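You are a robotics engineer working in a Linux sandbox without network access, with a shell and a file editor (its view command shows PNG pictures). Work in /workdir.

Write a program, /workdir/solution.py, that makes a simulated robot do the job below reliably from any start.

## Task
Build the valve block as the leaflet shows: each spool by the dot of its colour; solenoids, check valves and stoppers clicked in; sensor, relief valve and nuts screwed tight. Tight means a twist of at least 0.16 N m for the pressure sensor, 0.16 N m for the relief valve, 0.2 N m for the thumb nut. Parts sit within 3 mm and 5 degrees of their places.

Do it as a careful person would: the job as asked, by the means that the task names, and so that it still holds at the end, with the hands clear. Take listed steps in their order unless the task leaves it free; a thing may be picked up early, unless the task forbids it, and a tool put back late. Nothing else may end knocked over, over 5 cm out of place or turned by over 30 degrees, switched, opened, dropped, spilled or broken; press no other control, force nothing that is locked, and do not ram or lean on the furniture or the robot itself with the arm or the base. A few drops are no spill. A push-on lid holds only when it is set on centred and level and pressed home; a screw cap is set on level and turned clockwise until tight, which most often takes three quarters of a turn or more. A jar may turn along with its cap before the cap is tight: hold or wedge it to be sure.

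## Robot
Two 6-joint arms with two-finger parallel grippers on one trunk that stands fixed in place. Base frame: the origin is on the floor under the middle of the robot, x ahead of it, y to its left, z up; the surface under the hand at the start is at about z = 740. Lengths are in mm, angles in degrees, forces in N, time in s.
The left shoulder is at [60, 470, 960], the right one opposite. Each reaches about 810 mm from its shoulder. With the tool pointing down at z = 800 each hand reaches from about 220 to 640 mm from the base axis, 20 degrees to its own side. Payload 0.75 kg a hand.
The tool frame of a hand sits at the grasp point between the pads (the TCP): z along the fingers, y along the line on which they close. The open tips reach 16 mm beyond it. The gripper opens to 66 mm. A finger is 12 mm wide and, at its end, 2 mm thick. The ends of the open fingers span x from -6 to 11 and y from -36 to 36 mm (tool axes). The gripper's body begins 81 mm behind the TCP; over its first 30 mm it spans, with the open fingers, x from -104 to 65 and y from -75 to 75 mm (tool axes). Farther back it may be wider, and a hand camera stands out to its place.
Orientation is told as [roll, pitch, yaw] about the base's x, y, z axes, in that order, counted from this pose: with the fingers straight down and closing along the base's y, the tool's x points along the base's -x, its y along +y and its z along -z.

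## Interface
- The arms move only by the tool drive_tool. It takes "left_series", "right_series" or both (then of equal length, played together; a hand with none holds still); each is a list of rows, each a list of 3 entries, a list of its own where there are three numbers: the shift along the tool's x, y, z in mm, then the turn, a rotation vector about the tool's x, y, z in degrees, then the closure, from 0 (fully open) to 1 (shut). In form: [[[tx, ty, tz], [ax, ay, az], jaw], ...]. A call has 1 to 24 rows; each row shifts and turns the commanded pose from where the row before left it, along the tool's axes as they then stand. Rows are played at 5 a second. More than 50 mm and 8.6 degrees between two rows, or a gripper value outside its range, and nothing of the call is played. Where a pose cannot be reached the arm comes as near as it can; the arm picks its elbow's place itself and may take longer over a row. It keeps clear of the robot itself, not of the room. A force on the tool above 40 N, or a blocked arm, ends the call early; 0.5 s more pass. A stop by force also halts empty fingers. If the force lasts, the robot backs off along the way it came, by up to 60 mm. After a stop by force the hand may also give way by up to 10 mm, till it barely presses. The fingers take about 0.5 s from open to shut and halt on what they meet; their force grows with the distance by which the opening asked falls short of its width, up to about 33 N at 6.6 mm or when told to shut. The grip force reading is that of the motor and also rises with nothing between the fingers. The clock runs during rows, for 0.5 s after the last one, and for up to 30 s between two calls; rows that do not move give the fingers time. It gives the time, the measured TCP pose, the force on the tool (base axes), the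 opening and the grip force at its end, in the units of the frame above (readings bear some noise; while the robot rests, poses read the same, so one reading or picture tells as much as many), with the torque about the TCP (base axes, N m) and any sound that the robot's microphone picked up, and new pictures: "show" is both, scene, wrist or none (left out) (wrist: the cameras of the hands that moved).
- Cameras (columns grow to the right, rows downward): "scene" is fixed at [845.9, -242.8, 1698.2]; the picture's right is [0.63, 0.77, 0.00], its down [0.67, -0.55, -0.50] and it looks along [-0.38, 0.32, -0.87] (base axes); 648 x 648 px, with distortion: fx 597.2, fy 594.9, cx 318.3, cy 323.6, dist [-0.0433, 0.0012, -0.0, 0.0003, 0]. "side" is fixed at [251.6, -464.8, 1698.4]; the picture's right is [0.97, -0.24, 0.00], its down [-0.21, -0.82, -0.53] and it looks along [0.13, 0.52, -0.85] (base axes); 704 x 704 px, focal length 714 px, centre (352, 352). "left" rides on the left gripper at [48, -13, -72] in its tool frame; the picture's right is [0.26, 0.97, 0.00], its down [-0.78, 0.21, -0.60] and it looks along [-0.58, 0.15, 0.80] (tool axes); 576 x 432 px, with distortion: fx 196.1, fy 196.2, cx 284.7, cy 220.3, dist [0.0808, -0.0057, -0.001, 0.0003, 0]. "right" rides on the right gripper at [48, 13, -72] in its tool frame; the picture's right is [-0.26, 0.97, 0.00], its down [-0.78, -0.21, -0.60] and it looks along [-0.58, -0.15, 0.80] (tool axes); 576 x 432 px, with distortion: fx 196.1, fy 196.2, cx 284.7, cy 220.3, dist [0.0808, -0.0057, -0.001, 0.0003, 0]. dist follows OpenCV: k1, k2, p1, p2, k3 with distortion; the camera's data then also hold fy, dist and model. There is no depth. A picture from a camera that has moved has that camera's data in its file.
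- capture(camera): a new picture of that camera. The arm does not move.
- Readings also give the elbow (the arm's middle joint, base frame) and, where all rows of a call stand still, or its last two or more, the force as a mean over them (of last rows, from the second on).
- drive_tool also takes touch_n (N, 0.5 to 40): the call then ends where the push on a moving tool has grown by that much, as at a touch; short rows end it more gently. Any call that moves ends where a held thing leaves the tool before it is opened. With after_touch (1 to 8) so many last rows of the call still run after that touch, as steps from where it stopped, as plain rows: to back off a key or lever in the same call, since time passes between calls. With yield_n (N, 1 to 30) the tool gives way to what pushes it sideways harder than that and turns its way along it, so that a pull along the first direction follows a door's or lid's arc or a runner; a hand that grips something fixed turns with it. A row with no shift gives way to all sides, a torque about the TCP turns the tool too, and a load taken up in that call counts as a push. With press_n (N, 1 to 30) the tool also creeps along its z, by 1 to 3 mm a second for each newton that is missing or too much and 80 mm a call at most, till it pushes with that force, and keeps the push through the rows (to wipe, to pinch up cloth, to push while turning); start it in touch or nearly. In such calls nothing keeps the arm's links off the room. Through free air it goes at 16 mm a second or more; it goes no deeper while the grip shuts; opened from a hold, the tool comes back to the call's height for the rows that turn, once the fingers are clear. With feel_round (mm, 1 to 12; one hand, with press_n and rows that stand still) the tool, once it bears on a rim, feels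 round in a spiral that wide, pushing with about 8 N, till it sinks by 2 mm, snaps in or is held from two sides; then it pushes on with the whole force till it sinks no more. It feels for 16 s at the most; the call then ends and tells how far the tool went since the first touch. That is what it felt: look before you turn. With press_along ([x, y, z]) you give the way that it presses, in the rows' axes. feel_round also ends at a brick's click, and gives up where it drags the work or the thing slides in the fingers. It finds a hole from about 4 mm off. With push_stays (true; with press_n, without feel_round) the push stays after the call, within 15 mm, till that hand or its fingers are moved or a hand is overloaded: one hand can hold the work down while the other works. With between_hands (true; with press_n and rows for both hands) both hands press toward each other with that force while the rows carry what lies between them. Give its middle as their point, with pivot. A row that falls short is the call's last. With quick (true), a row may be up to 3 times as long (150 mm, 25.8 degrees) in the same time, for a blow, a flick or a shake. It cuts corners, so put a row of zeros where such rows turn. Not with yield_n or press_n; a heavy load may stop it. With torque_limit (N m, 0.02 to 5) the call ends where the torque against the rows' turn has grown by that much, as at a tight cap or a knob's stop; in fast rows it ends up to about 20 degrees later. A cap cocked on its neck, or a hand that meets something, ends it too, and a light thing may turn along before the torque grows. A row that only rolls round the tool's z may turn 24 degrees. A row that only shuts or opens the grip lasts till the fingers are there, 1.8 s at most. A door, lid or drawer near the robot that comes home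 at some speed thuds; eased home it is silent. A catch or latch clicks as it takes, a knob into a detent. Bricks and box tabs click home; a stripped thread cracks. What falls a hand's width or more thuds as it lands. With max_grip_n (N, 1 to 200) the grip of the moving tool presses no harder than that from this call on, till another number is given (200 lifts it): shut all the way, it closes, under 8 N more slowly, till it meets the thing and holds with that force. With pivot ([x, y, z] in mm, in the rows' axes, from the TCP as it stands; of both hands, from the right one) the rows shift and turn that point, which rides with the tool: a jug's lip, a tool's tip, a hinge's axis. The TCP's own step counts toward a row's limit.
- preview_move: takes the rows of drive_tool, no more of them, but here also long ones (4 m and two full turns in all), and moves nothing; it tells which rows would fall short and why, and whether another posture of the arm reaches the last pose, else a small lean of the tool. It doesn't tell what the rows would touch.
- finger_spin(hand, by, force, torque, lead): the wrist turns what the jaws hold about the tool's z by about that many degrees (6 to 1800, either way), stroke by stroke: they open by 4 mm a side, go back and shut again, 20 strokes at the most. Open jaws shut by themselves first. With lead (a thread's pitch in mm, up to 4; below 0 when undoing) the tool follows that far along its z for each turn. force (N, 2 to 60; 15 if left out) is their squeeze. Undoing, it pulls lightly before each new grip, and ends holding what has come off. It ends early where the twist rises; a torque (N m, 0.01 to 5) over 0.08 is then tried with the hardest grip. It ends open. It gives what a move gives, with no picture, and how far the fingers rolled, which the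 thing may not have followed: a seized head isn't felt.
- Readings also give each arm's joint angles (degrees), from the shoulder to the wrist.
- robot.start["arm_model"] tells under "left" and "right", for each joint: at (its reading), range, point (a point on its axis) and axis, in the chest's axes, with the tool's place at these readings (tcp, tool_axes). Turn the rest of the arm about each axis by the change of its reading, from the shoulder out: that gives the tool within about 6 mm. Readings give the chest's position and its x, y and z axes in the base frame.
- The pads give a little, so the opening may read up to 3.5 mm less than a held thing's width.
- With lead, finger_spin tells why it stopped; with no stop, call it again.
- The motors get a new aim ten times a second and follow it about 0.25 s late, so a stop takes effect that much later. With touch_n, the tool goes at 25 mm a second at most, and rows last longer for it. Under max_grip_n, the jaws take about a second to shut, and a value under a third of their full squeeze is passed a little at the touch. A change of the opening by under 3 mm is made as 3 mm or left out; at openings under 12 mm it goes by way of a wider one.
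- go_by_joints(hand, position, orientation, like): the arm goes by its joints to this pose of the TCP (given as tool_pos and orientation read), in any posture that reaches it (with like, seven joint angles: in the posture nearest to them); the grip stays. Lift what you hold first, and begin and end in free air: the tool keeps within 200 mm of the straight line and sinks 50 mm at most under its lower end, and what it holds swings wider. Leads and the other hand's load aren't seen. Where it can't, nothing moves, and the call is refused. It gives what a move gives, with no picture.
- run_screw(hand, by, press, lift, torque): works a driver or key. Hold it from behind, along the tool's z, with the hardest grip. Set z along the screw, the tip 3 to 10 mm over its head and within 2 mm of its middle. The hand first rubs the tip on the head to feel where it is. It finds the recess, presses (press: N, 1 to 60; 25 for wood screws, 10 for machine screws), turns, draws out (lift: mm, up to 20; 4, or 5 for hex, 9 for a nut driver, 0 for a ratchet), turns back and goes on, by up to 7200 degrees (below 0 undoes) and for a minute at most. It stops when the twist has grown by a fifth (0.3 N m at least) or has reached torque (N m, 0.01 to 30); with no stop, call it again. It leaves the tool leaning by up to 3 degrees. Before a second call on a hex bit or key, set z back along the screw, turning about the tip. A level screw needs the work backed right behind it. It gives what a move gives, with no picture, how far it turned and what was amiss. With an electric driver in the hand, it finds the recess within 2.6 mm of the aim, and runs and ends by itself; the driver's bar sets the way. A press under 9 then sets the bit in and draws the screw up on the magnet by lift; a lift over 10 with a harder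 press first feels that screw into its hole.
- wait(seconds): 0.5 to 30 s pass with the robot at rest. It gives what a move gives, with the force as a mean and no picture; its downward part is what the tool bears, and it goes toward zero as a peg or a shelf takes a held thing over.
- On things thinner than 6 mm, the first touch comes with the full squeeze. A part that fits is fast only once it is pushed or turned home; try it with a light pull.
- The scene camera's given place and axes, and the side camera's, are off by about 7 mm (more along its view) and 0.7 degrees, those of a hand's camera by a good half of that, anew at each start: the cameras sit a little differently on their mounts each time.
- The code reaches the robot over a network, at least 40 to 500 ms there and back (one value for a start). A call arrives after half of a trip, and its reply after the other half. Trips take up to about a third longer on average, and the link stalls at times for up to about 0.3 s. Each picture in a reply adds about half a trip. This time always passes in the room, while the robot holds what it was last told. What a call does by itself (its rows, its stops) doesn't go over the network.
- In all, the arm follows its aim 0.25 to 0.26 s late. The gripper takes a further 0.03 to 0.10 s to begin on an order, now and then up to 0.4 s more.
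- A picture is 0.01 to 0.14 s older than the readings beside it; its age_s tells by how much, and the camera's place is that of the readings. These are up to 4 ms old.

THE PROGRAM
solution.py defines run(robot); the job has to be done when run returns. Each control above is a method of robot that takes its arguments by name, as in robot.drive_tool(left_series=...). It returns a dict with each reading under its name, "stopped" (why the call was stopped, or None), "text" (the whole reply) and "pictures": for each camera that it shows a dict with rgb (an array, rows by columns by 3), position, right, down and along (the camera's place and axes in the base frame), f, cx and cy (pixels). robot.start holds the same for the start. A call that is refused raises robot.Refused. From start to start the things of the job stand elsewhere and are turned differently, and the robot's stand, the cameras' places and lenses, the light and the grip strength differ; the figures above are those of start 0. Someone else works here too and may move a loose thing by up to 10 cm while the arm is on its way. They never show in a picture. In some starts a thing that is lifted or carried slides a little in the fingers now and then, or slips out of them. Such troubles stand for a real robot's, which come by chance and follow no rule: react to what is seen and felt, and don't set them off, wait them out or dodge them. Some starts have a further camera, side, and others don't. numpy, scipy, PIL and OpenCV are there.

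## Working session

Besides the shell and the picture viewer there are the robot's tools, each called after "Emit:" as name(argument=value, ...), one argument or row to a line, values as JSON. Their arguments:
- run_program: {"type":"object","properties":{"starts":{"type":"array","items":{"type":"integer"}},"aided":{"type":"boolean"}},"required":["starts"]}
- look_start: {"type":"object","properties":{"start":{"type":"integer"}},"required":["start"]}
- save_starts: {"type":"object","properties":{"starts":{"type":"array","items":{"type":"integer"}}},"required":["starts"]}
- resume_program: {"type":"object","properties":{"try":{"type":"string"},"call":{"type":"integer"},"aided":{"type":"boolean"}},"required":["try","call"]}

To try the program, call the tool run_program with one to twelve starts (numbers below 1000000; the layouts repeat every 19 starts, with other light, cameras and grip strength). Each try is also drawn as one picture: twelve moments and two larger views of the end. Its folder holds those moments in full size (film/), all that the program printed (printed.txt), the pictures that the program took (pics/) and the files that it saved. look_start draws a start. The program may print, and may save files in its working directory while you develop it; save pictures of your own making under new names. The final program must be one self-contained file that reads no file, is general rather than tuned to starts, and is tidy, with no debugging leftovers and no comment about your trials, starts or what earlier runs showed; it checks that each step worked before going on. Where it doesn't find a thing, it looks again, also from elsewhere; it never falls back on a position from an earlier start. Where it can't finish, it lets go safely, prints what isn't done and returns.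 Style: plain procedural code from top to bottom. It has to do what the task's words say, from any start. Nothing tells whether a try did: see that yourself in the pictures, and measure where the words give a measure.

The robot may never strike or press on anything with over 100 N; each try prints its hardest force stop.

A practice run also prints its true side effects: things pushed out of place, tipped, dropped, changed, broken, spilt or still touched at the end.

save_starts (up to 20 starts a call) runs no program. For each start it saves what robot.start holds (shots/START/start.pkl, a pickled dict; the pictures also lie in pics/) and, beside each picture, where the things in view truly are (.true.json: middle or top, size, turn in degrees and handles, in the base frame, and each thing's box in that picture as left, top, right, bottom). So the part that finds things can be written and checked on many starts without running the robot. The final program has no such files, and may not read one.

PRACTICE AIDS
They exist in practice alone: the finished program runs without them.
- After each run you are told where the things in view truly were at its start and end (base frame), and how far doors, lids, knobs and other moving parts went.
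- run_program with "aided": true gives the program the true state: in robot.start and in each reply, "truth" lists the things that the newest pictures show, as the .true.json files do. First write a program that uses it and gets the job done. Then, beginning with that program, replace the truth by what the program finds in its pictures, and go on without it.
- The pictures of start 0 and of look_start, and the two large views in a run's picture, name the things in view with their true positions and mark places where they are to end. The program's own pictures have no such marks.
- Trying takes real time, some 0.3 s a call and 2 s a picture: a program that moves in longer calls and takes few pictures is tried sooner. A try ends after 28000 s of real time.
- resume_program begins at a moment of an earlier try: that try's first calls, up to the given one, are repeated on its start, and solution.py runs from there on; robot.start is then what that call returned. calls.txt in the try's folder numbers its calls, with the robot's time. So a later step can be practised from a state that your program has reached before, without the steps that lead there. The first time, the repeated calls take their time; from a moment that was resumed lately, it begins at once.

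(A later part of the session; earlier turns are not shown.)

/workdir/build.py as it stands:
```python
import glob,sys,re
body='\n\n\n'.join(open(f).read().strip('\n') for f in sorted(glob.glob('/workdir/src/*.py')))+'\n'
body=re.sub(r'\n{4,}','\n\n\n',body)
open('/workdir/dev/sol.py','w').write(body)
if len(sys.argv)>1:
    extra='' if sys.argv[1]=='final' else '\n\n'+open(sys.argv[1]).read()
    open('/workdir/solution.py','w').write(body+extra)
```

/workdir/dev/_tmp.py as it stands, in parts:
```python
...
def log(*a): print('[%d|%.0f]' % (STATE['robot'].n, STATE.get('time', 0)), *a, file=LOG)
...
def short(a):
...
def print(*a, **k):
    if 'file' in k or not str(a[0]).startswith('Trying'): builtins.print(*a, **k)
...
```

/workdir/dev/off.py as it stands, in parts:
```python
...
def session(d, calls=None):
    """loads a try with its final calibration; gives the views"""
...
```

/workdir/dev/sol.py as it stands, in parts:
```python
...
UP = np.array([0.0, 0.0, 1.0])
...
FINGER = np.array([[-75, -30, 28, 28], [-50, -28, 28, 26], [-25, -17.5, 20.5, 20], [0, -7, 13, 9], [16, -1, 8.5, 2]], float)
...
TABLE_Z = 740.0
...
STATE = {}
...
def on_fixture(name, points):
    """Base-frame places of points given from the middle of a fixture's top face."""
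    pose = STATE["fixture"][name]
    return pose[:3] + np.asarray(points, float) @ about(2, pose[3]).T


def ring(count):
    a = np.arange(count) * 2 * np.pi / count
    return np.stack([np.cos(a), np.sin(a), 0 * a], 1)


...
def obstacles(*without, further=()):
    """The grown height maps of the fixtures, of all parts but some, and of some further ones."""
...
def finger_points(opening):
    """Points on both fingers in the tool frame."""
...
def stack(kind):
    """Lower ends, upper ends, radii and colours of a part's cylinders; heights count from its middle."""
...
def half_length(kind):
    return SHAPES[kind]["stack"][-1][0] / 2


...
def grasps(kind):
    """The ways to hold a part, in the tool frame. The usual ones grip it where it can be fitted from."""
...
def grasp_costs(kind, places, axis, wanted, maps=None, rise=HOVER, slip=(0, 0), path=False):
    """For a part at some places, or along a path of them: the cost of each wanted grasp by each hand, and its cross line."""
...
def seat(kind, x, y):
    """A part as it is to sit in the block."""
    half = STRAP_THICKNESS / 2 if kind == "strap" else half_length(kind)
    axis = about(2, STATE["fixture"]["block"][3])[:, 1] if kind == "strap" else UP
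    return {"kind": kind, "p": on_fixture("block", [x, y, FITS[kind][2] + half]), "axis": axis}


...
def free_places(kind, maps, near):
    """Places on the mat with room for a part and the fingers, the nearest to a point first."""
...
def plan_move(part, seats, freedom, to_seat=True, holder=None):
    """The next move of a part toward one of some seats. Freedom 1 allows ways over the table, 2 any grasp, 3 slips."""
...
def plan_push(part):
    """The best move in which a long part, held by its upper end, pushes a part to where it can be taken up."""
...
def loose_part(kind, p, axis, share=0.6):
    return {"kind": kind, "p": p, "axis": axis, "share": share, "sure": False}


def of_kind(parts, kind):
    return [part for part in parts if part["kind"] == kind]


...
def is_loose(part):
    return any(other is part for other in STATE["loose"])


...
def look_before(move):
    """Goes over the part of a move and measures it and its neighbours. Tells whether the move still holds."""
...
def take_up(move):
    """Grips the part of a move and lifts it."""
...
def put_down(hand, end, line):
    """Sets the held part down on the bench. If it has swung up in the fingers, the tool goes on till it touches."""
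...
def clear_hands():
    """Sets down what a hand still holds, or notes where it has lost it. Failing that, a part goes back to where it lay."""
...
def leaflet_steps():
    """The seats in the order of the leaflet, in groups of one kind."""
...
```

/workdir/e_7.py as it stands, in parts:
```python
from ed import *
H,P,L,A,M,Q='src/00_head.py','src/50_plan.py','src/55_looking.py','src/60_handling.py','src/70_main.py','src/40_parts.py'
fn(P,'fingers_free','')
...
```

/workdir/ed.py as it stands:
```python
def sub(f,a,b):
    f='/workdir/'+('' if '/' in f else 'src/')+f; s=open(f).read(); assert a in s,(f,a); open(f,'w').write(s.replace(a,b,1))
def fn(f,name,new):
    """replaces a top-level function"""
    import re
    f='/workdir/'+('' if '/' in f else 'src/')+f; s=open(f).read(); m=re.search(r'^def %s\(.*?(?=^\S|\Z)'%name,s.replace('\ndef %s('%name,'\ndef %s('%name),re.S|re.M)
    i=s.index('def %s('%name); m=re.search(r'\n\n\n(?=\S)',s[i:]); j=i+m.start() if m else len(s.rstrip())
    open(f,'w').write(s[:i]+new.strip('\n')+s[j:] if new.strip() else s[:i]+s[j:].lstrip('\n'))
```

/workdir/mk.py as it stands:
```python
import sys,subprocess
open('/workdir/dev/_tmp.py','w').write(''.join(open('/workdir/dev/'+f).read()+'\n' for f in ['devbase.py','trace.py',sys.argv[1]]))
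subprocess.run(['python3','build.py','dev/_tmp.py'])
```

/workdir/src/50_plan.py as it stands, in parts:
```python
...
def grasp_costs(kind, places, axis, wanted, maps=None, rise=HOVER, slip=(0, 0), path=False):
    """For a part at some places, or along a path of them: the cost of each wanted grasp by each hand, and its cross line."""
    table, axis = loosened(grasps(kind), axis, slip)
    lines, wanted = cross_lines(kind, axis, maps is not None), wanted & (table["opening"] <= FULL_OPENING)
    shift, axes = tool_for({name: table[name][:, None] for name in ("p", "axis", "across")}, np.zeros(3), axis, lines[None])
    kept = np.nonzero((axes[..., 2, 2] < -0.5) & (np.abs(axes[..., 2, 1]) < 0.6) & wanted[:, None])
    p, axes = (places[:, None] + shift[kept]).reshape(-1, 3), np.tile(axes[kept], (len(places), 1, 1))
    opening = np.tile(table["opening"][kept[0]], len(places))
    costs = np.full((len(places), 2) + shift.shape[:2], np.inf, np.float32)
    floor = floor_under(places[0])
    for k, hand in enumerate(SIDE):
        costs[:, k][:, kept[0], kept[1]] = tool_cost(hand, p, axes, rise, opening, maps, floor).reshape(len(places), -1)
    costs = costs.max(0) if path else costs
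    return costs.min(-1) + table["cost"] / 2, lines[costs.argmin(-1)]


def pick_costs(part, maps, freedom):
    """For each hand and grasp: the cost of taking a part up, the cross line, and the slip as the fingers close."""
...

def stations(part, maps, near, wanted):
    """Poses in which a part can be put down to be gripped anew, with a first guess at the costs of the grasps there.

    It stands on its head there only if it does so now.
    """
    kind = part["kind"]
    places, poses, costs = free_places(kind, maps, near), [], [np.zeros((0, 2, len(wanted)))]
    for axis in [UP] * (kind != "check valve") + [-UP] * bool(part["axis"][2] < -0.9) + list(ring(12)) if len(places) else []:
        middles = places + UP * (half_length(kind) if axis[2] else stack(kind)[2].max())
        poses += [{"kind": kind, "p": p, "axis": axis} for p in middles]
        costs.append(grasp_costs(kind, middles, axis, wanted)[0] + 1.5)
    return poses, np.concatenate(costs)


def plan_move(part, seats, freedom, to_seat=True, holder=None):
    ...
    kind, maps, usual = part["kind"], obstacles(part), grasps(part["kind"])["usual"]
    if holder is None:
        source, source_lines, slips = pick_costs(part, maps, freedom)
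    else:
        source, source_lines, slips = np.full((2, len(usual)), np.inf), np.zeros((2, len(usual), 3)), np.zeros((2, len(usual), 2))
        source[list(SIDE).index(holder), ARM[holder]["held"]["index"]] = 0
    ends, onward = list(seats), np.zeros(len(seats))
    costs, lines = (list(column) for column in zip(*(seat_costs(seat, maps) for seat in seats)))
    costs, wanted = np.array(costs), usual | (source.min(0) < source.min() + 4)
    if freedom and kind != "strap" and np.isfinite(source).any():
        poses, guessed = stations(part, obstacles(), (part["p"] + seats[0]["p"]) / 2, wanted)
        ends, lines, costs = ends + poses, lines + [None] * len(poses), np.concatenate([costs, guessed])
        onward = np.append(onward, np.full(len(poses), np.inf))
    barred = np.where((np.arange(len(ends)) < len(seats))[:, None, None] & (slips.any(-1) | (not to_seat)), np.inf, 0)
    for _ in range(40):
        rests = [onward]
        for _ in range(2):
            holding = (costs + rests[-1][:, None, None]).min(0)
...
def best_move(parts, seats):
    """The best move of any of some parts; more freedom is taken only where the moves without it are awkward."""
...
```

```bash
cd /workdir && cat > e_8.py <<'E'
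from ed import *
sub('50_plan.py','''    costs, wanted = np.array(costs), usual | (source.min(0) < source.min() + 4)
''','''    costs, wanted = np.array(costs), usual | (source.min(0) < source.min() + 4) | on_its_head(part)
''')
sub('50_plan.py','''def stations(part, maps, near, wanted):
    """Poses in which a part can be put down to be gripped anew, with a first guess at the costs of the grasps there.

    It stands on its head there only if it does so now.
    """
''','''def on_its_head(part):
    return bool(part["axis"][2] < -0.9)


def stations(part, maps, near, wanted):
    """Poses in which a part can be put down to be gripped anew, with a first guess at the costs of the grasps there."""
''')
sub('50_plan.py','[-UP] * bool(part["axis"][2] < -0.9)','[-UP] * on_its_head(part)')
E
python3 e_8.py && python3 build.py >/dev/null && cat > t90.py <<'E'
import sys; sys.path.insert(0,'dev')
from off import *
V,L=session('runs/027_start54',[]); STATE['seats']=sum(leaflet_steps(),[]); S=STATE['seats']
STATE['fitted']=[dict(s,seat=s,done=True) for s in S[:9]+[S[10]]]
STATE['loose']=[q for q in STATE['loose'] if q['kind'] in ('strainer','sensor','relief valve','check valve','stopper') and q['p'][1]<-280]
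for kind in ('nut','stopper','check valve','solenoid','relief valve','sensor','red spool','strainer'):
  for xy in ([80,-68],[-130,30]):
    part=loose_part(kind,on_fixture('block',xy+[0])*[1,1,0]+[0,0,740+half_length(kind)],-UP); out=[]
    seats=[s for s in S if s['kind']==kind][-1:] if kind!='nut' else [S[9]]
    keep=STATE['fitted']; 
    if kind in('solenoid','red spool'): STATE['fitted']=[f for f in keep if 'spool' in f['kind'] and f['kind']!=kind]
    for _ in range(5):
        STATE['loose'].append(part); t=time.time()
        m=best_move([part],seats); STATE['loose'].pop()
        if not np.isfinite(m['cost']): out.append('inf %.0fs'%(time.time()-t)); break
        out.append('%.0f->%s z%.1f (%.0fs)'%(m['cost'],'SEAT' if m['to seat'] else m['end']['p'][:2].round(),m['end']['axis'][2],time.time()-t))
        if m['to seat']: break
        part=loose_part(kind,m['end']['p'],m['end']['axis'])
    STATE['fitted']=keep
    print(kind,xy,out)
E
time python3 t90.py
```

```text
nut [80, -68] ['35->[ 275. -505.] z0.0 (7s)', '5->SEAT z1.0 (0s)']
nut [-130, 30] ['31->[ 275. -421.] z0.0 (5s)', '5->SEAT z1.0 (0s)']
stopper [80, -68] ['27->[ 275. -505.] z0.0 (2s)', '6->SEAT z1.0 (0s)']
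stopper [-130, 30] ['27->[ 289. -463.] z0.0 (2s)', '6->SEAT z1.0 (0s)']
check valve [80, -68] ['22->[ 275. -491.] z0.0 (3s)', '5->SEAT z1.0 (0s)']
check valve [-130, 30] ['23->[359.  83.] z0.0 (3s)', '5->SEAT z1.0 (0s)']
solenoid [80, -68] ['23->[ 275. -449.] z0.0 (3s)', '5->SEAT z1.0 (0s)']
solenoid [-130, 30] ['21->[359.  97.] z0.0 (2s)', '5->SEAT z1.0 (0s)']
relief valve [80, -68] ['22->[ 275. -491.] z0.0 (6s)', '5->SEAT z1.0 (0s)']
relief valve [-130, 30] ['21->[ 275. -449.] z0.0 (3s)', '5->SEAT z1.0 (0s)']
sensor [80, -68] ['24->[ 387. -603.] z0.0 (5s)', '5->SEAT z1.0 (0s)']
sensor [-130, 30] ['22->[275. 433.] z0.0 (4s)', '6->SEAT z1.0 (0s)']
red spool [80, -68] ['21->[ 275. -449.] z0.0 (12s)', '5->SEAT z1.0 (0s)']
red spool [-130, 30] ['23->[ 289. -449.] z0.0 (3s)', '6->SEAT z1.0 (0s)']
strainer [80, -68] ['22->[ 275. -449.] z0.0 (5s)', '5->SEAT z1.0 (0s)']
strainer [-130, 30] ['22->[275. 433.] z0.0 (2s)', '6->SEAT z1.0 (0s)']
real	1m13.255s
user	1m11.589s
sys	0m1.496s
```

```bash
cd /workdir && cat dev/e0.py; echo ----; cat dev/devbase.py; echo ----; cat dev/trace.py; cat tr.py
```

```text
----
import sys, time, pickle, traceback
sys.path.insert(0, '/workdir/dev')
from rec import Rec
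np.set_printoptions(precision=2, suppress=True, linewidth=170)
LOG = open('log.txt', 'w', buffering=1)
def log(*a): print('[%d|%.0f]' % (STATE['robot'].n, STATE.get('time', 0)), *a, file=LOG)
def watchdog(wall=4500):
    import threading, os, faulthandler
    def watch():
        t0, n, cpu = time.time(), -1, 0
        while True:
            time.sleep(2)
            m = getattr(STATE.get('robot'), 'n', 0)
            if m != n: n, cpu = m, time.process_time()
            if time.process_time() - cpu > 100 or time.time() - t0 > wall:
                print('WATCHDOG', file=LOG); faulthandler.dump_traceback(LOG); os._exit(1)
    threading.Thread(target=watch, daemon=True).start()
run_src = globals().get('run')
def run(robot):
    watchdog()
    try:
        if 'experiment' in globals(): begin(Rec(robot)); experiment()
        else: real_run(Rec(robot))
    except Exception: traceback.print_exc(); traceback.print_exc(file=LOG)
    print('cpu %.0f' % time.process_time(), file=LOG)
----
# dev only: logs the handling steps
import os, resource
NAMES = {'shift solenoid': 'solenoid', 'oil strainer': 'strainer', 'port stopper': 'stopper', 'thumb nut': 'nut', 'pressure sensor': 'sensor', 'retaining strap': 'strap'}
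def tru(r):
    B = STATE['fixture'].get('block')
    if B is None or not r.get('truth'): return
    B0 = np.array([round((B[0] - 45) / 50) * 50 + 45, round(B[1] / 50) * 50, 797.])
    STATE['truth'] = [(NAMES.get(t['name'], t['name']), on_fixture('block', np.array(t['centre']) - B0), t['tilt'], t['yaw']) for t in r['truth']]
    return True
def vs_truth(kind, p):
    c = [t for t in STATE.get('truth', []) if t[0] == kind and np.linalg.norm(t[1] - p) < 40]
    if not c: return 'nt'
    t = min(c, key=lambda t: np.linalg.norm(t[1] - p)); return 'e %s t%d y%d' % (f1(t[1] - p), t[2], t[3])
def f1(a): return ','.join('%.1f' % x for x in a)
def f0(a): return ','.join('%.0f' % x for x in a)
DEPTH = [0]
def short(a):
    if isinstance(a, dict):
        if 'hand' in a and 'grasp' in a:
            g = grasp(a['part']['kind'], a['grasp']); return '<%s %s %s b%.0f%s%s cost %.0f/%.0f -> %s %s>' % (a['hand'], g['kind'], f0(a['part']['p']), np.degrees(np.arctan2(g['axis'][0], -g['axis'][2])), 'E' if g['axis'][1] else '' if g['usual'] else '*', a['slip'] if a['slip'].any() else '', 0, a['cost'], 'push' if 'shift' in a else 'seat' if a['to seat'] else 'table', f0(a['shift'] if 'shift' in a else a['end']['p']))
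        if 'kind' in a: return '<%s %s t%.0f y%.0f%s%s>' % (a['kind'], f0(a['p']), angle_between(a['axis'], UP), np.degrees(np.arctan2(a['axis'][1], a['axis'][0])), ' sh%.2f' % a['share'] if 'share' in a else '', ' sn%.2f' % a['seen'] if 'seen' in a else '')
        if 'cost' in a: return 'NO MOVE'
        return ''
    if isinstance(a, np.ndarray): return f1(a) if a.size < 7 else ''
    if isinstance(a, (float, np.floating)): return '%.1f' % a
    if isinstance(a, (list, tuple)): return '[%s]' % ' '.join(map(short, a)) if len(a) < 3 and a and short(a[0]) else '[%d]' % len(a)
    return str(a)
def slim(parts): return [{n: p[n] for n in ('kind', 'p', 'axis', 'share', 'sure', 'done') if n in p} for p in parts]
def traced(name):
    f = globals()[name]
    def g(*a, **k):
        log(' ' * DEPTH[0] + name, *[s for s in map(short, a) if s]); DEPTH[0] += 1; STATE['robot'].note = dict(STATE['robot'].note, **{name: 1}); t = time.process_time()
        try: r = f(*a, **k)
        except Trouble as e:
            if not getattr(e, 'logged', 0): log(' ' * DEPTH[0] + 'TROUBLE', e); e.logged = 1
            raise
        finally: DEPTH[0] -= 1; CPU[name] = CPU.get(name, 0) + time.process_time() - t
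        if short(r) and r is not None: log(' ' * DEPTH[0] + ' =', name, short(r), vs_truth(r['kind'], r['p']) if isinstance(r, dict) and 'kind' in r else '')
        if name in ('survey', 'search'):
            for p in STATE['loose']: log('   loose', short(p))
        if name == 'survey': pickle.dump((ARM, {k: v for k, v in STATE.items() if k != 'robot' and not isinstance(k, tuple) and k not in ('colour table', 'looks')}), open('cal.pkl', 'wb')); log('rss', resource.getrusage(0).ru_maxrss // 1024, STATE['dots'], STATE['fixture'], STATE['leaflet'])
        return r
    globals()[name] = g
CPU = {}
_call = call
def call(control, **k):
    hand = k.get('hand') or ('left' if 'left_series' in k else 'right' if 'right_series' in k else None)
    if hand and k.get('show', 'none') != 'none': STATE['robot'].note = dict(STATE['robot'].note, held=ARM[hand]['held'] and {n: v for n, v in ARM[hand]['held'].items() if n != 'origin'}, loose=slim(STATE['loose']), fitted=slim(STATE['fitted']))
    r = _call(control, **k); fresh = tru(r)
    if hand:
        a = ARM[hand]; P, A = pose_now(hand); p, x = tool_pose(hand, a['aim']); B = STATE['fixture'].get('block', np.zeros(4)); h = a['held']
        log(' ' * DEPTH[0] + '.', hand[0], len(k.get(hand + '_series', [])), f1(P - B[:3]), 'm', f1(P - p), 'F', f0(a['force']), 'T%.2f' % a['torque'][2], 'w%.1f' % a['width'], str(r['stopped'])[:90] if r['stopped'] else '', 'SHORT' if 'short by' in r['text'] else '', r.get('heard') or '', 'PIC' if r.get('pictures') else '',
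            vs_truth(h['kind'], P + A @ h['p']) if fresh and h else vs_truth(STATE['fitted'][-1]['kind'], STATE['fitted'][-1]['p']) if fresh and STATE['fitted'] and np.linalg.norm(STATE['fitted'][-1]['p'] - P) < 90 else '')
    return r
_rated = rated
def rated(part, views):
    r = _rated(part, views)
    if 'seat' in part: log(' ' * DEPTH[0] + 'SEATED', short(r))
    return r
_measure = measure
def measure(part, views, others):
    r = _measure(part, views, others)
    if 'dots' in STATE and STATE['robot'].n > STATE.setdefault('n survey', STATE['robot'].n): log(' ' * DEPTH[0] + 'measure', short(r), len(views), vs_truth(r['kind'], r['p']))
    return r
for _n in [n for n in 'survey fetch_early take_back do_step best_move look_before take_up put_down put_in feel_for_hole find_hole held_by_hole lead_in set_aside screw_tight turning_grasp search inspect review make_room push_aside check_hold press_home final_check'.split() if n in globals()]: traced(_n)
_finish = finish
def finish(*a):
    _finish(*a); log('END rss', resource.getrusage(0).ru_maxrss // 1024, {k: round(v) for k, v in CPU.items()})
real_run = run_src
import builtins
def print(*a, **k):
    if 'file' in k or not str(a[0]).startswith('Trying'): builtins.print(*a, **k)
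_screw = screw_tight
def screw_tight(part):
    try: _screw(part)
    finally: log('  TURNED', part['kind'], part['turned'], part['done'])
import sys,re,collections
run=sys.argv[1]
import glob
for d in sorted(glob.glob(f'runs/{run}_start*'),key=lambda d:int(d.split('start')[1])):
    L=open(d+'/log.txt').read().split('\n'); c=collections.Counter(l.split('TROUBLE ')[1][:44] for l in L if 'TROUBLE' in l)
    n=lambda k: sum(1 for l in L if re.search(r'\] +'+k,l))
    print(d.split('start')[1],'take',n('take_up'),'feel',n('feel_for'),'press',n('press_home'),'search',n('search'),'insp',n('inspect'),'push',n('push_aside'),'back',n('take_back'),[int(float(l.split()[-2])) for l in L if 'TURNED' in l],dict(c))
```

```bash
cd /workdir && cat > dev/e31.py <<'E'
def flip(kind, place):
    global seat_costs, on_its_head
    part = min(of_kind(STATE['loose'], kind), key=lambda q: np.linalg.norm(q['p'] - place))
    if np.linalg.norm(place - 1) < 5 or min(np.linalg.norm((q['p'] - place)[:2]) for q in STATE['loose']) < 45:
        place = free_places(kind, obstacles(), place)[0]
    end = {'kind': kind, 'p': place * [1, 1, 0] + UP * (TABLE_Z + half_length(kind)), 'axis': -UP}
    keep = seat_costs, on_its_head
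    seat_costs = lambda seat, maps: tuple(a[0] for a in grasp_costs(kind, seat['p'][None], seat['axis'], grasps(kind)['depth'] > 0, maps))
    on_its_head = lambda part: True
    for _ in range(6):
        try:
            clear_hands()
            move = plan_move(part, [end], 2); log('FLIP', short(move))
            if not np.isfinite(move['cost']): break
            if look_before(move):
                take_up(move); put_down(move['hand'], move['end'], move['end line']); part = STATE['loose'][-1]
                if move['to seat']: break
            elif not is_loose(part): break
        except Trouble: break
    seat_costs, on_its_head = keep
    log('FLIPPED')
_fe = fetch_early
def fetch_early(steps):
    _fe(steps)
    flip('nut', on_fixture('block', [95, -68, 0]))
    flip('stopper', on_fixture('block', [-130, -130, 0]))
    flip('check valve', on_fixture('block', [-130, 130, 0]))
E
python3 mk.py e31.py
```

```text
(no output)
```

Emit:
run_program(
  starts=[111,84,85,87],
  aided=true,
)

```text
start 111: the program ran to its end; ended at 1708 s after 751 calls; force stops 0; side effects: none; picture: runs/032_start111/film.png
truly, at the start (base frame, mm): red spool middle [460.0, 146.0, 768.0], turned -90.0 degrees; blue spool middle [580.0, 283.0, 764.0], turned -119.0 degrees; red spool middle [456.0, 53.0, 764.0], turned -7.0 degrees; blue spool middle [367.0, 205.0, 764.0], turned 15.0 degrees; oil strainer middle [551.0, -167.0, 763.0], turned 162.0 degrees; retaining strap middle [320.0, -100.0, 758.0], turned -90.0 degrees; shift solenoid middle [612.0, 149.0, 754.0], turned -107.0 degrees; shift solenoid middle [348.0, 145.0, 754.0], turned 97.0 degrees; shift solenoid middle [588.0, 43.0, 754.0], turned -62.0 degrees; shift solenoid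 middle [572.0, -47.0, 754.0], turned 49.0 degrees; check valve middle [293.0, -253.0, 748.0], turned 121.0 degrees; port stopper middle [326.0, -393.0, 751.0], turned 109.0 degrees; thumb nut middle [487.0, -225.0, 765.0], turned 72.0 degrees; check valve middle [380.0, -294.0, 748.0], turned 71.0 degrees; port stopper middle [425.0, -548.0, 751.0], turned 178.0 degrees; thumb nut middle [568.0, -255.0, 753.0], turned 170.0 degrees
truly, at the end (base frame, mm): red spool middle [467.0, -122.0, 784.0], turned 164.0 degrees; blue spool middle [467.0, -78.0, 784.0], turned -174.0 degrees; red spool middle [467.0, -34.0, 784.0], turned 2.0 degrees; blue spool middle [467.0, -166.0, 784.0], turned -136.0 degrees; oil strainer middle [417.0, -10.0, 784.0], turned 130.0 degrees; retaining strap middle [467.0, -100.0, 840.0], turned -90.0 degrees; shift solenoid middle [467.0, -34.0, 820.0], turned 37.0 degrees; shift solenoid middle [467.0, -78.0, 820.0], turned 143.0 degrees; shift solenoid middle [467.0, -166.0, 820.0], turned -101.0 degrees; shift solenoid middle [467.0, -122.0, 820.0], turned -102.0 degrees; check valve middle [417.0, -46.0, 794.0], turned -119.0 degrees; port stopper middle [417.0, -82.0, 798.0], turned 120.0 degrees; thumb nut middle [467.0, -4.0, 857.0], turned -16.0 degrees; check valve middle [417.0, -154.0, 794.0], turned 120.0 degrees; port stopper middle [417.0, -118.0, 798.0], turned -153.0 degrees; thumb nut middle [467.0, -196.0, 857.0], turned 149.0 degrees
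The nut is tight after 2235 degrees.
The nut is tight after 2250 degrees.
The sensor is tight after 1095 degrees.
The relief valve is tight after 1095 degrees.
The valve block is built.

start 84: the program ran to its end; ended at 1871 s after 808 calls; force stops 0; side effects: none; picture: runs/032_start84/film.png
truly, at the start (base frame, mm): red spool middle [291.0, 252.0, 764.0], turned 92.0 degrees; blue spool middle [455.0, 529.0, 764.0], turned 20.0 degrees; red spool middle [390.0, 274.0, 764.0], turned 11.0 degrees; blue spool middle [320.0, 383.0, 764.0], turned -161.0 degrees; oil strainer middle [406.0, -304.0, 763.0], turned -53.0 degrees; retaining strap middle [319.0, 100.0, 758.0], turned -88.0 degrees; shift solenoid middle [564.0, 85.0, 754.0], turned 29.0 degrees; shift solenoid middle [368.0, 522.0, 754.0], turned 87.0 degrees; shift solenoid middle [343.0, 214.0, 754.0], turned -172.0 degrees; shift solenoid middle [338.0, 300.0, 754.0], turned 107.0 degrees; check valve middle [371.0, -37.0, 748.0], turned 63.0 degrees; port stopper middle [347.0, -260.0, 751.0], turned 9.0 degrees; thumb nut middle [477.0, -198.0, 769.0], turned 129.0 degrees; check valve middle [293.0, -188.0, 748.0], turned 53.0 degrees; port stopper middle [559.0, -215.0, 751.0], turned 140.0 degrees; thumb nut middle [546.0, -38.0, 753.0], turned -112.0 degrees
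truly, at the end (base frame, mm): red spool middle [467.0, 166.0, 784.0], turned 48.0 degrees; blue spool middle [467.0, 122.0, 784.0], turned -25.0 degrees; red spool middle [467.0, 78.0, 784.0], turned -6.0 degrees; blue spool middle [467.0, 34.0, 784.0], turned -48.0 degrees; retaining strap middle [467.0, 100.0, 840.0], turned -90.0 degrees; shift solenoid middle [467.0, 34.0, 820.0], turned 147.0 degrees; shift solenoid middle [467.0, 78.0, 820.0], turned 59.0 degrees; shift solenoid middle [467.0, 166.0, 820.0], turned -170.0 degrees; shift solenoid middle [467.0, 122.0, 820.0], turned 83.0 degrees; check valve middle [417.0, 46.0, 793.0], turned 4.0 degrees; port stopper middle [417.0, 118.0, 798.0], turned 154.0 degrees; thumb nut middle [467.0, 4.0, 857.0], turned 91.0 degrees; check valve middle [417.0, 154.0, 794.0], turned -155.0 degrees; port stopper middle [417.0, 82.0, 798.0], turned -165.0 degrees; thumb nut middle [467.0, 196.0, 857.0], turned 61.0 degrees; pressure sensor middle [417.0, 190.0, 815.0], turned -132.0 degrees
The nut is tight after 2258 degrees.
The nut is tight after 2198 degrees.
The sensor is tight after 1095 degrees.
The relief valve is tight after 1102 degrees.
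The valve block is built.

start 85: the program ran to its end; ended at 1682 s after 782 calls; force stops 0; side effects: none; picture: runs/032_start85/film.png
truly, at the start (base frame, mm): red spool middle [381.0, 208.0, 764.0], turned 73.0 degrees; blue spool middle [392.0, 436.0, 764.0], turned -103.0 degrees; red spool middle [510.0, 238.0, 768.0], turned -90.0 degrees; blue spool middle [453.0, 342.0, 764.0], turned 123.0 degrees; oil strainer middle [324.0, -359.0, 763.0], turned 111.0 degrees; retaining strap middle [370.0, 50.0, 758.0], turned -90.0 degrees; shift solenoid middle [328.0, 440.0, 754.0], turned -133.0 degrees; shift solenoid middle [615.0, 256.0, 754.0], turned -2.0 degrees; shift solenoid middle [450.0, 210.0, 757.0], turned -165.0 degrees; shift solenoid middle [741.0, 422.0, 754.0], turned 35.0 degrees; check valve middle [467.0, -194.0, 748.0], turned -122.0 degrees; port stopper middle [422.0, -202.0, 751.0], turned 151.0 degrees; thumb nut middle [533.0, -183.0, 769.0], turned -46.0 degrees; check valve middle [508.0, -228.0, 759.0], turned -90.0 degrees; port stopper middle [368.0, -92.0, 751.0], turned 162.0 degrees; thumb nut middle [372.0, -180.0, 753.0], turned 172.0 degrees
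truly, at the end (base frame, mm): red spool middle [517.0, 116.0, 784.0], turned 21.0 degrees; blue spool middle [517.0, -16.0, 784.0], turned 14.0 degrees; red spool middle [517.0, 28.0, 784.0], turned -102.0 degrees; blue spool middle [517.0, 72.0, 784.0], turned 103.0 degrees; oil strainer middle [467.0, 140.0, 784.0], turned -22.0 degrees; retaining strap middle [517.0, 50.0, 840.0], turned -90.0 degrees; shift solenoid middle [517.0, -16.0, 820.0], turned 99.0 degrees; shift solenoid middle [517.0, 28.0, 820.0], turned 98.0 degrees; shift solenoid middle [517.0, 72.0, 820.0], turned -60.0 degrees; shift solenoid middle [517.0, 116.0, 820.0], turned 101.0 degrees; check valve middle [467.0, -4.0, 793.0], turned -170.0 degrees; port stopper middle [467.0, 32.0, 798.0], turned 14.0 degrees; thumb nut middle [517.0, -46.0, 857.0], turned -63.0 degrees; check valve middle [467.0, 104.0, 793.0], turned -163.0 degrees; port stopper middle [467.0, 68.0, 798.0], turned -148.0 degrees; thumb nut middle [517.0, 146.0, 857.0], turned -113.0 degrees
The nut is tight after 2250 degrees.
The nut is tight after 2205 degrees.
The sensor is tight after 1095 degrees.
The relief valve is tight after 1095 degrees.
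The valve block is built.

start 87: the program ran to its end; ended at 2208 s after 842 calls; force stops 0; side effects: none; picture: runs/032_start87/film.png
truly, at the start (base frame, mm): red spool middle [355.0, 233.0, 764.0], turned 95.0 degrees; blue spool middle [460.0, 462.0, 768.0], turned -90.0 degrees; red spool middle [469.0, 242.0, 760.0], turned 72.0 degrees; blue spool middle [414.0, 472.0, 764.0], turned 36.0 degrees; oil strainer middle [635.0, 148.0, 763.0], turned 77.0 degrees; retaining strap middle [320.0, 100.0, 758.0], turned -90.0 degrees; shift solenoid middle [469.0, 588.0, 754.0], turned -18.0 degrees; shift solenoid middle [294.0, 282.0, 754.0], turned -9.0 degrees; shift solenoid middle [571.0, 155.0, 754.0], turned 97.0 degrees; shift solenoid middle [292.0, 364.0, 754.0], turned 102.0 degrees; check valve middle [354.0, -107.0, 748.0], turned 115.0 degrees; port stopper middle [624.0, -95.0, 751.0], turned -15.0 degrees; thumb nut middle [418.0, -345.0, 753.0], turned 163.0 degrees; check valve middle [303.0, -159.0, 748.0], turned 73.0 degrees; port stopper middle [400.0, -120.0, 751.0], turned -164.0 degrees; thumb nut middle [605.0, -260.0, 753.0], turned 168.0 degrees
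truly, at the end (base frame, mm): red spool middle [467.0, 78.0, 784.0], turned 89.0 degrees; blue spool middle [467.0, 34.0, 784.0], turned -142.0 degrees; red spool middle [467.0, 166.0, 784.0], turned -148.0 degrees; blue spool middle [467.0, 122.0, 784.0], turned -2.0 degrees; oil strainer middle [417.0, 190.0, 784.0], turned 70.0 degrees; retaining strap middle [467.0, 100.0, 840.0], turned -90.0 degrees; shift solenoid middle [467.0, 166.0, 820.0], turned 84.0 degrees; shift solenoid middle [467.0, 78.0, 820.0], turned -148.0 degrees; shift solenoid middle [467.0, 122.0, 820.0], turned 90.0 degrees; shift solenoid middle [467.0, 34.0, 820.0], turned 90.0 degrees; check valve middle [417.0, 46.0, 793.0], turned 113.0 degrees; port stopper middle [417.0, 82.0, 798.0], turned 61.0 degrees; thumb nut middle [467.0, 4.0, 857.0], turned -160.0 degrees; check valve middle [417.0, 154.0, 793.0], turned -130.0 degrees; port stopper middle [417.0, 118.0, 798.0], turned 19.0 degrees; thumb nut middle [467.0, 196.0, 857.0], turned 99.0 degrees
The nut is tight after 2348 degrees.
The nut is tight after 2205 degrees.
The sensor is tight after 1102 degrees.
The relief valve is tight after 1095 degrees.
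The valve block is built.
```

```bash
cd /workdir; python3 tr.py 032; for s in 111 84 85 87; do echo == $s; grep -E 'FLIP|= best_move <(left|right) (nut|stopper|check)|TROUBLE|make_room|push_aside' runs/032_start$s/log.txt | cut -c1-150; done
```

```text
84 take 32 feel 0 press 1 search 0 insp 1 push 0 back 0 [2257, 2197, 1095, 1102] {'the fingers did not get down beside the sole': 1}
85 take 27 feel 0 press 2 search 1 insp 0 push 0 back 0 [2250, 2205, 1095, 1095] {'the strap slipped in the fingers': 1}
87 take 30 feel 0 press 2 search 1 insp 0 push 0 back 0 [2347, 2205, 1102, 1095] {'the stopper did not go in': 1, 'the fingers missed the stopper': 1}
111 take 30 feel 1 press 0 search 0 insp 0 push 0 back 0 [2235, 2250, 1095, 1095] {}
== 111
[32|143] FLIP <right nut 487,-226,766 b-53 cost 0/24 -> table 426,-634,753>
[47|209] FLIP <right nut 426,-634,753 b-142* cost 0/7 -> seat 384,-354,753>
[60|241] FLIPPED
[60|241] FLIP <right stopper 325,-393,751 b45 cost 0/21 -> table 496,-620,750>
[73|276] FLIP <right stopper 496,-620,750 b-135* cost 0/7 -> seat 328,-298,751>
[87|310] FLIPPED
[87|310] FLIP <right check valve 292,-253,748 b135* cost 0/19 -> seat 316,30,755>
[102|343] FLIPPED
[339|838]   = best_move <right nut 568,-257,753 b0 cost 0/0 -> seat 467,-197,858> 
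[385|959]   = best_move <right nut 385,-352,753 b135* cost 0/22 -> table 356,-634,753> 
[399|994]   = best_move <right nut 356,-634,753 b-53 cost 0/5 -> seat 468,-5,858> 
[653|1487]   = best_move <right check valve 379,-293,749 b-45 cost 0/6 -> seat 417,-155,794> 
[669|1522]   = best_move <right check valve 316,30,755 b135* cost 0/23 -> table 300,-424,748> 
[685|1562]   = best_move <right check valve 300,-424,748 b-45 cost 0/7 -> seat 418,-47,794> 
[703|1598]   = best_move <right stopper 423,-550,751 b0 cost 0/0 -> seat 417,-119,798> 
[718|1632]   = best_move <right stopper 329,-296,751 b135* cost 0/22 -> table 272,-452,750> 
[733|1667]   = best_move <right stopper 272,-452,750 b-45 cost 0/6 -> seat 418,-83,798> 
== 84
[30|134] FLIP <right nut 547,-38,753 b-45 cost 0/36 -> table 277,-137,753>
[44|196] FLIP <left nut 277,-137,753 b135* cost 0/19 -> seat 541,32,753>
[59|236] FLIPPED
[59|236] FLIP <right stopper 349,-261,751 b-53 cost 0/25 -> table 501,-417,750>
[73|271] FLIP <right stopper 501,-417,750 b128* cost 0/10 -> seat 316,-31,751>
[87|304] FLIPPED
[87|304] FLIP <right check valve 372,-37,748 b82 cost 0/20 -> table 361,-95,748>
[100|333] FLIP <left check valve 361,-95,748 b-135* cost 0/9 -> seat 277,311,755>
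[117|377] FLIPPED
[243|642]   TROUBLE the fingers did not get down beside the solenoid
[328|829]   = best_move <right nut 479,-199,769 b-15 cost 0/0 -> seat 468,4,857> 
[424|1031]  make_room <nut 541,32,753 t180 y-180 sh0.60>
[427|1043]   = best_move <right nut 544,32,753 b128* cost 0/34 -> table 375,-81,753> 
[442|1079]   = best_move <left nut 375,-81,753 b60 cost 0/5 -> seat 468,196,857> 
[678|1588]   = best_move <right check valve 294,-189,748 b90 cost 0/14 -> table 277,-319,748> 
[692|1623]   = best_move <right check valve 277,-319,748 b-45 cost 0/5 -> seat 418,154,794> 
[713|1664]   = best_move <left check valve 278,310,755 b-135* cost 0/22 -> table 487,535,748> 
[727|1699]   = best_move <left check valve 487,535,748 b-45 cost 0/7 -> seat 418,46,794> 
[758|1754]   = best_move <right stopper 559,-215,751 b-23 cost 0/5 -> seat 418,82,798> 
[776|1794]   = best_move <right stopper 316,-28,751 b135* cost 0/23 -> table 277,-389,750> 
[790|1828]   = best_move <right stopper 277,-389,750 b-45 cost 0/7 -> seat 418,118,798> 
[808|1871] END rss 281 {'survey': 33, 'fetch_early': 4, 'review': 12, 'look_before': 32, 'take_up': 11, 'put_down': 2, 'best_move': 25, 'find_hole': 1
== 85
[34|139] FLIP NO MOVE
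[34|139] FLIPPED
[34|139] FLIP <left stopper 368,-92,752 b-45 cost 0/24 -> table 326,343,750>
[48|202] FLIP <left stopper 326,343,750 b128* cost 0/9 -> seat 340,-133,751>
[63|236] FLIPPED
[63|236] FLIP <right check valve 466,-194,749 b-135* cost 0/14 -> seat 326,189,755>
[82|279] FLIPPED
[299|723]   TROUBLE the strap slipped in the fingers
[324|774]   = best_move <right nut 533,-182,769 b-15 cost 0/0 -> seat 517,-46,857> 
[421|948]   = best_move <left nut 371,-180,754 b-45 cost 0/7 -> seat 516,146,857> 
[656|1423]   = best_move <right check valve 508,-228,760 b-38 cost 0/4 -> seat 467,104,794> 
[685|1480]   = best_move <left check valve 324,190,755 b-142* cost 0/22 -> table 368,315,748> 
[700|1513]   = best_move <left check valve 368,315,748 b-45 cost 0/7 -> seat 467,-4,794> 
[732|1569]   = best_move <right stopper 423,-203,751 b-23 cost 0/2 -> seat 467,32,798> 
[750|1609]   = best_move <right stopper 340,-133,751 b135* cost 0/23 -> table 340,-469,750> 
[764|1641]   = best_move <right stopper 340,-469,750 b-53 cost 0/7 -> seat 467,68,798> 
== 87
[33|150] FLIP <right nut 602,-265,753 b-45 cost 0/33 -> table 272,-51,753>
[48|218] FLIP <left nut 272,-51,753 b135* cost 0/17 -> seat 539,27,753>
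[52|236] FLIP <left nut 274,-53,753 b-142* cost 0/17 -> seat 539,27,753>
[66|273] FLIPPED
[66|273] FLIP <right stopper 397,-124,751 b-60 cost 0/25 -> table 272,-387,750>
[81|316] FLIP <right stopper 272,-387,750 b135* cost 0/7 -> seat 314,-51,751>
[95|356] FLIPPED
[95|356] FLIP <left check valve 352,-110,748 b128* cost 0/13 -> seat 384,285,755>
[111|404] FLIPPED
[322|930]   = best_move <right nut 411,-349,753 b-15 cost 0/1 -> seat 466,-1,857> 
[406|1130]   = best_move <right nut 540,26,753 b128* cost 0/30 -> table 384,-93,753> 
[409|1145]   = best_move <right nut 540,29,753 b128* cost 0/34 -> table 384,-93,753> 
[422|1178]   = best_move <left nut 384,-93,753 b60 cost 0/5 -> seat 468,191,857> 
[629|1697]   = best_move <right check valve 299,-162,749 b-60 cost 0/12 -> seat 418,150,793> 
[648|1745]   = best_move <left check valve 385,284,755 b135* cost 0/23 -> table 272,495,748> 
[663|1789]   = best_move <left check valve 272,495,748 b-45 cost 0/7 -> seat 416,42,793> 
[691|1849]   = best_move <right stopper 621,-102,753 b-23 cost 0/4 -> seat 417,78,797> 
[762|2006]   TROUBLE the stopper did not go in
[768|2018]   = best_move <left stopper 342,-9,751 b-7 cost 0/1 -> seat 417,78,797> 
[786|2064]   = best_move <left stopper 315,-52,751 b135* cost 0/24 -> table 272,439,750> 
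[800|2102]   = best_move <left stopper 272,439,750 b-45 cost 0/7 -> seat 417,114,797> 
[803|2114]   = best_move <left stopper 273,443,750 b-98 cost 0/17 -> table 370,635,750> 
[810|2129]   TROUBLE the fingers missed the stopper
[810|2129]   = best_move <left stopper 272,443,750 b-75 cost 0/19 -> table 300,621,750> 
[824|2162]   = best_move <left stopper 300,621,750 b-45 cost 0/6 -> seat 417,114,797> 
```

```bash
cd /workdir && cat > t91.py <<'E'
import sys; sys.path.insert(0,'dev')
from off import *
V,L=session('runs/032_start84',[]); STATE['seats']=sum(leaflet_steps(),[]); S=STATE['seats']
STATE['fitted']=[dict(s,seat=s,done=True) for s in S[:10]]
STATE['loose']=[q for q in STATE['loose'] if q['kind'] in ('strainer','sensor','relief valve','check valve','stopper')]
for kind in ('nut','stopper','check valve'):
  for xy in ([74,-68],[80,-68],[88,-30],[95,-68],[-75,0]):
    part=loose_part(kind,on_fixture('block',xy+[0])*[1,1,0]+[0,0,740+half_length(kind)],-UP); out=[]
    seats=[s for s in S if s['kind']==kind][-1:] 
    for _ in range(5):
        STATE['loose'].append(part); t=time.time()
        m=best_move([part],seats); pc=pick_costs(part,obstacles(part),3)[0].min(); STATE['loose'].pop()
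        if not np.isfinite(m['cost']): out.append('inf pick %.0f %.0fs'%(pc,time.time()-t)); break
        out.append('%.0f->%s z%.1f (%.0fs)'%(m['cost'],'SEAT' if m['to seat'] else m['end']['p'][:2].round(),m['end']['axis'][2],time.time()-t))
        if m['to seat']: break
        part=loose_part(kind,m['end']['p'],m['end']['axis'])
    print(kind,xy,out)
E
python3 t91.py; cat > e_8.py <<'E'
from ed import *
sub('50_plan.py','''    kept = np.nonzero((axes[..., 2, 2] < -0.5) & (np.abs(axes[..., 2, 1]) < 0.6) & wanted[:, None])
''','''    tips = places[:, 2].max() + shift[..., 2] + (axes[..., 2, ::2] @ FINGER[-1, [[1, 2], [0, 0]]]).min(-1)
    kept = np.nonzero((axes[..., 2, 2] < -0.5) & (np.abs(axes[..., 2, 1]) < 0.6) & (tips > TABLE_Z - 1) & wanted[:, None])
''')
E
python3 e_8.py && python3 build.py >/dev/null && echo && python3 t91.py; grep -n -A8 'def finger_points' src/*.py
```

```text
nut [74, -68] ['inf pick inf 1s']
nut [80, -68] ['inf pick inf 1s']
nut [88, -30] ['inf pick inf 1s']
nut [95, -68] ['inf pick inf 1s']
nut [-75, 0] ['24->[277. 479.] z0.0 (7s)', '5->SEAT z1.0 (1s)']
stopper [74, -68] ['inf pick inf 1s']
stopper [80, -68] ['inf pick inf 1s']
stopper [88, -30] ['43->[277. -11.] z-1.0 (9s)', '22->[ 277. -389.] z0.0 (3s)', '6->SEAT z1.0 (1s)']
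stopper [95, -68] ['29->[ 305. -403.] z0.0 (4s)', '6->SEAT z1.0 (1s)']
stopper [-75, 0] ['23->[277. 479.] z0.0 (3s)', '6->SEAT z1.0 (1s)']
check valve [74, -68] ['inf pick inf 2s']
check valve [80, -68] ['33->[ 277. -389.] z0.0 (5s)', '5->SEAT z1.0 (1s)']
check valve [88, -30] ['35->[277. 493.] z0.0 (10s)', '5->SEAT z1.0 (1s)']
check valve [95, -68] ['29->[ 277. -417.] z0.0 (3s)', '6->SEAT z1.0 (1s)']
check valve [-75, 0] ['22->[ 277. -389.] z0.0 (3s)', '5->SEAT z1.0 (1s)']

nut [74, -68] ['inf pick inf 1s']
nut [80, -68] ['inf pick inf 1s']
nut [88, -30] ['inf pick inf 1s']
nut [95, -68] ['inf pick inf 1s']
nut [-75, 0] ['24->[277. 479.] z0.0 (4s)', '5->SEAT z1.0 (1s)']
stopper [74, -68] ['inf pick inf 1s']
stopper [80, -68] ['inf pick inf 1s']
stopper [88, -30] ['42->[333. 367.] z-1.0 (4s)', '24->[501. 647.] z0.0 (2s)', '6->SEAT z1.0 (1s)']
stopper [95, -68] ['29->[ 305. -403.] z0.0 (4s)', '6->SEAT z1.0 (1s)']
stopper [-75, 0] ['23->[277. 479.] z0.0 (2s)', '6->SEAT z1.0 (1s)']
check valve [74, -68] ['inf pick inf 2s']
check valve [80, -68] ['33->[ 277. -389.] z0.0 (5s)', '5->SEAT z1.0 (1s)']
check valve [88, -30] ['35->[277. 493.] z0.0 (5s)', '5->SEAT z1.0 (1s)']
check valve [95, -68] ['29->[ 277. -417.] z0.0 (3s)', '6->SEAT z1.0 (1s)']
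check valve [-75, 0] ['22->[ 277. -389.] z0.0 (3s)', '5->SEAT z1.0 (1s)']
src/15_world.py:113:def finger_points(opening):
src/15_world.py-114-    """Points on both fingers in the tool frame."""
src/15_world.py-115-    points = []
src/15_world.py-116-    for z in (16, 12, 8, 4, 0, -6, -12, -18, -25, -33, -42, -52, -63, -75):
src/15_world.py-117-        low, high, thick = (np.interp(z, FINGER[:, 0], FINGER[:, k]) for k in (1, 2, 3))
src/15_world.py-118-        middle = (low + high) / 2
src/15_world.py-119-        outer = [(middle + (x - middle) * 0.8, thick) for x in (low, middle, high)]
src/15_world.py-120-        points += [(x, opening / 2 + y, z) for x, y in [(low, 0), (high, 0)] + outer]
src/15_world.py-121-    return np.array([np.array(points) * [1, side, 1] for side in (1, -1)])
```

```bash
cd /workdir && cat > t92.py <<'E'
import sys; sys.path.insert(0,'dev')
from off import *
V,L=session('runs/032_start84',[]); STATE['seats']=sum(leaflet_steps(),[]); S=STATE['seats']
STATE['fitted']=[dict(s,seat=s,done=True) for s in S[:10]]
STATE['loose']=[q for q in STATE['loose'] if q['kind'] in ('strainer','sensor','relief valve','check valve','stopper')]
print(STATE['leaflet'],STATE['fixture']['block'])
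for kind,ax in (('nut',-UP),('nut',UP),('nut',ring(8)[1]),('stopper',-UP)):
  for xy in ([74,-68],[80,0],[95,-68],[95,60],[120,0]):
    part=loose_part(kind,on_fixture('block',xy+[0])*[1,1,0]+[0,0,740+(half_length(kind) if ax[2] else stack(kind)[2].max())],ax); out=[]
    seats=[s for s in S if s['kind']==kind][-1:] 
    STATE['loose'].append(part); t=time.time()
    m=best_move([part],seats); pc=pick_costs(part,obstacles(part),3)[0].min()
    pm=plan_push(part) if not np.isfinite(m['cost']) else {'cost':-1}
    STATE['loose'].pop()
    print(kind,ax,xy,'pick %.0f move %.0f push %.0f'%(pc,m['cost'],pm['cost']),pm.get('shift'),'%.0fs'%(time.time()-t))
E
python3 t92.py
```

```text
[681.42 -22.71  15.46] [446.24  99.66 796.66   0.09]
nut [-0. -0. -1.] [74, -68] pick inf move inf push inf None 6s
nut [-0. -0. -1.] [80, 0] pick 6 move 37 push -1 None 6s
nut [-0. -0. -1.] [95, -68] pick inf move inf push 19 [ -0. -70.   0.] 32s
nut [-0. -0. -1.] [95, 60] pick 3 move 22 push -1 None 4s
nut [-0. -0. -1.] [120, 0] pick 4 move 24 push -1 None 2s
nut [0. 0. 1.] [74, -68] pick inf move inf push inf None 8s
nut [0. 0. 1.] [80, 0] pick 4 move 14 push -1 None 0s
nut [0. 0. 1.] [95, -68] pick 14 move 17 push -1 None 1s
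nut [0. 0. 1.] [95, 60] pick 1 move 3 push -1 None 1s
nut [0. 0. 1.] [120, 0] pick 3 move 3 push -1 None 1s
nut [0.71 0.71 0.  ] [74, -68] pick inf move inf push inf None 2s
nut [0.71 0.71 0.  ] [80, 0] pick 10 move 14 push -1 None 1s
nut [0.71 0.71 0.  ] [95, -68] pick 20 move 38 push -1 None 2s
nut [0.71 0.71 0.  ] [95, 60] pick 2 move 9 push -1 None 1s
nut [0.71 0.71 0.  ] [120, 0] pick 4 move 17 push -1 None 1s
stopper [-0. -0. -1.] [74, -68] pick inf move inf push inf None 6s
stopper [-0. -0. -1.] [80, 0] pick 5 move 37 push -1 None 7s
stopper [-0. -0. -1.] [95, -68] pick 11 move 29 push -1 None 4s
stopper [-0. -0. -1.] [95, 60] pick 2 move 23 push -1 None 2s
stopper [-0. -0. -1.] [120, 0] pick 4 move 23 push -1 None 2s
```

```bash
cd /workdir && cat > e_8.py <<'E'
from ed import *
sub('50_plan.py','(axes[..., 2, ::2] @ FINGER[-1, [[1, 2], [0, 0]]]).min(-1)','(axes[..., 2, :] @ finger_points(0)[0, :2].T).min(-1)')
E
python3 e_8.py && python3 build.py >/dev/null && python3 t86.py && python3 mk.py e0.py && cp -r src bak/src_g
```

```text
[ 444.46 -100.28  796.82   -0.28] [666.74 -97.76  -2.2 ]
[0. 0. 1.] pick 1 80 [-0.13  0.   -0.99] [0 0] move 3 push -1 0s
[-0. -0. -1.] pick 3 48 [0.13 0.   0.99] [0 0] move 34 push -1 0s
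[1. 0. 0.] pick 3 61 [-0.99  0.   -0.13] [0 0] move 17 push -1 0s
[0.71 0.71 0.  ] pick 5 84 [-0.99  0.    0.13] [0 0] move 20 push -1 0s
[0. 1. 0.] pick 6 123 [0. 1. 0.] [0 0] move 22 push -1 0s
[-0.71  0.71  0.  ] pick 11 74 [-0.99  0.    0.13] [30  0] move 28 push -1 0s
[-1.  0.  0.] pick 4 52 [0.97 0.   0.26] [0 0] move 20 push -1 0s
[-0.71 -0.71  0.  ] pick 8 70 [ 1.  0. -0.] [0 0] move 25 push -1 0s
[-0. -1.  0.] pick 6 123 [-0. -1. -0.] [0 0] move 18 push -1 0s
[ 0.71 -0.71  0.  ] pick 3 112 [-0.97  0.   -0.26] [0 0] move 10 push -1 0s
```

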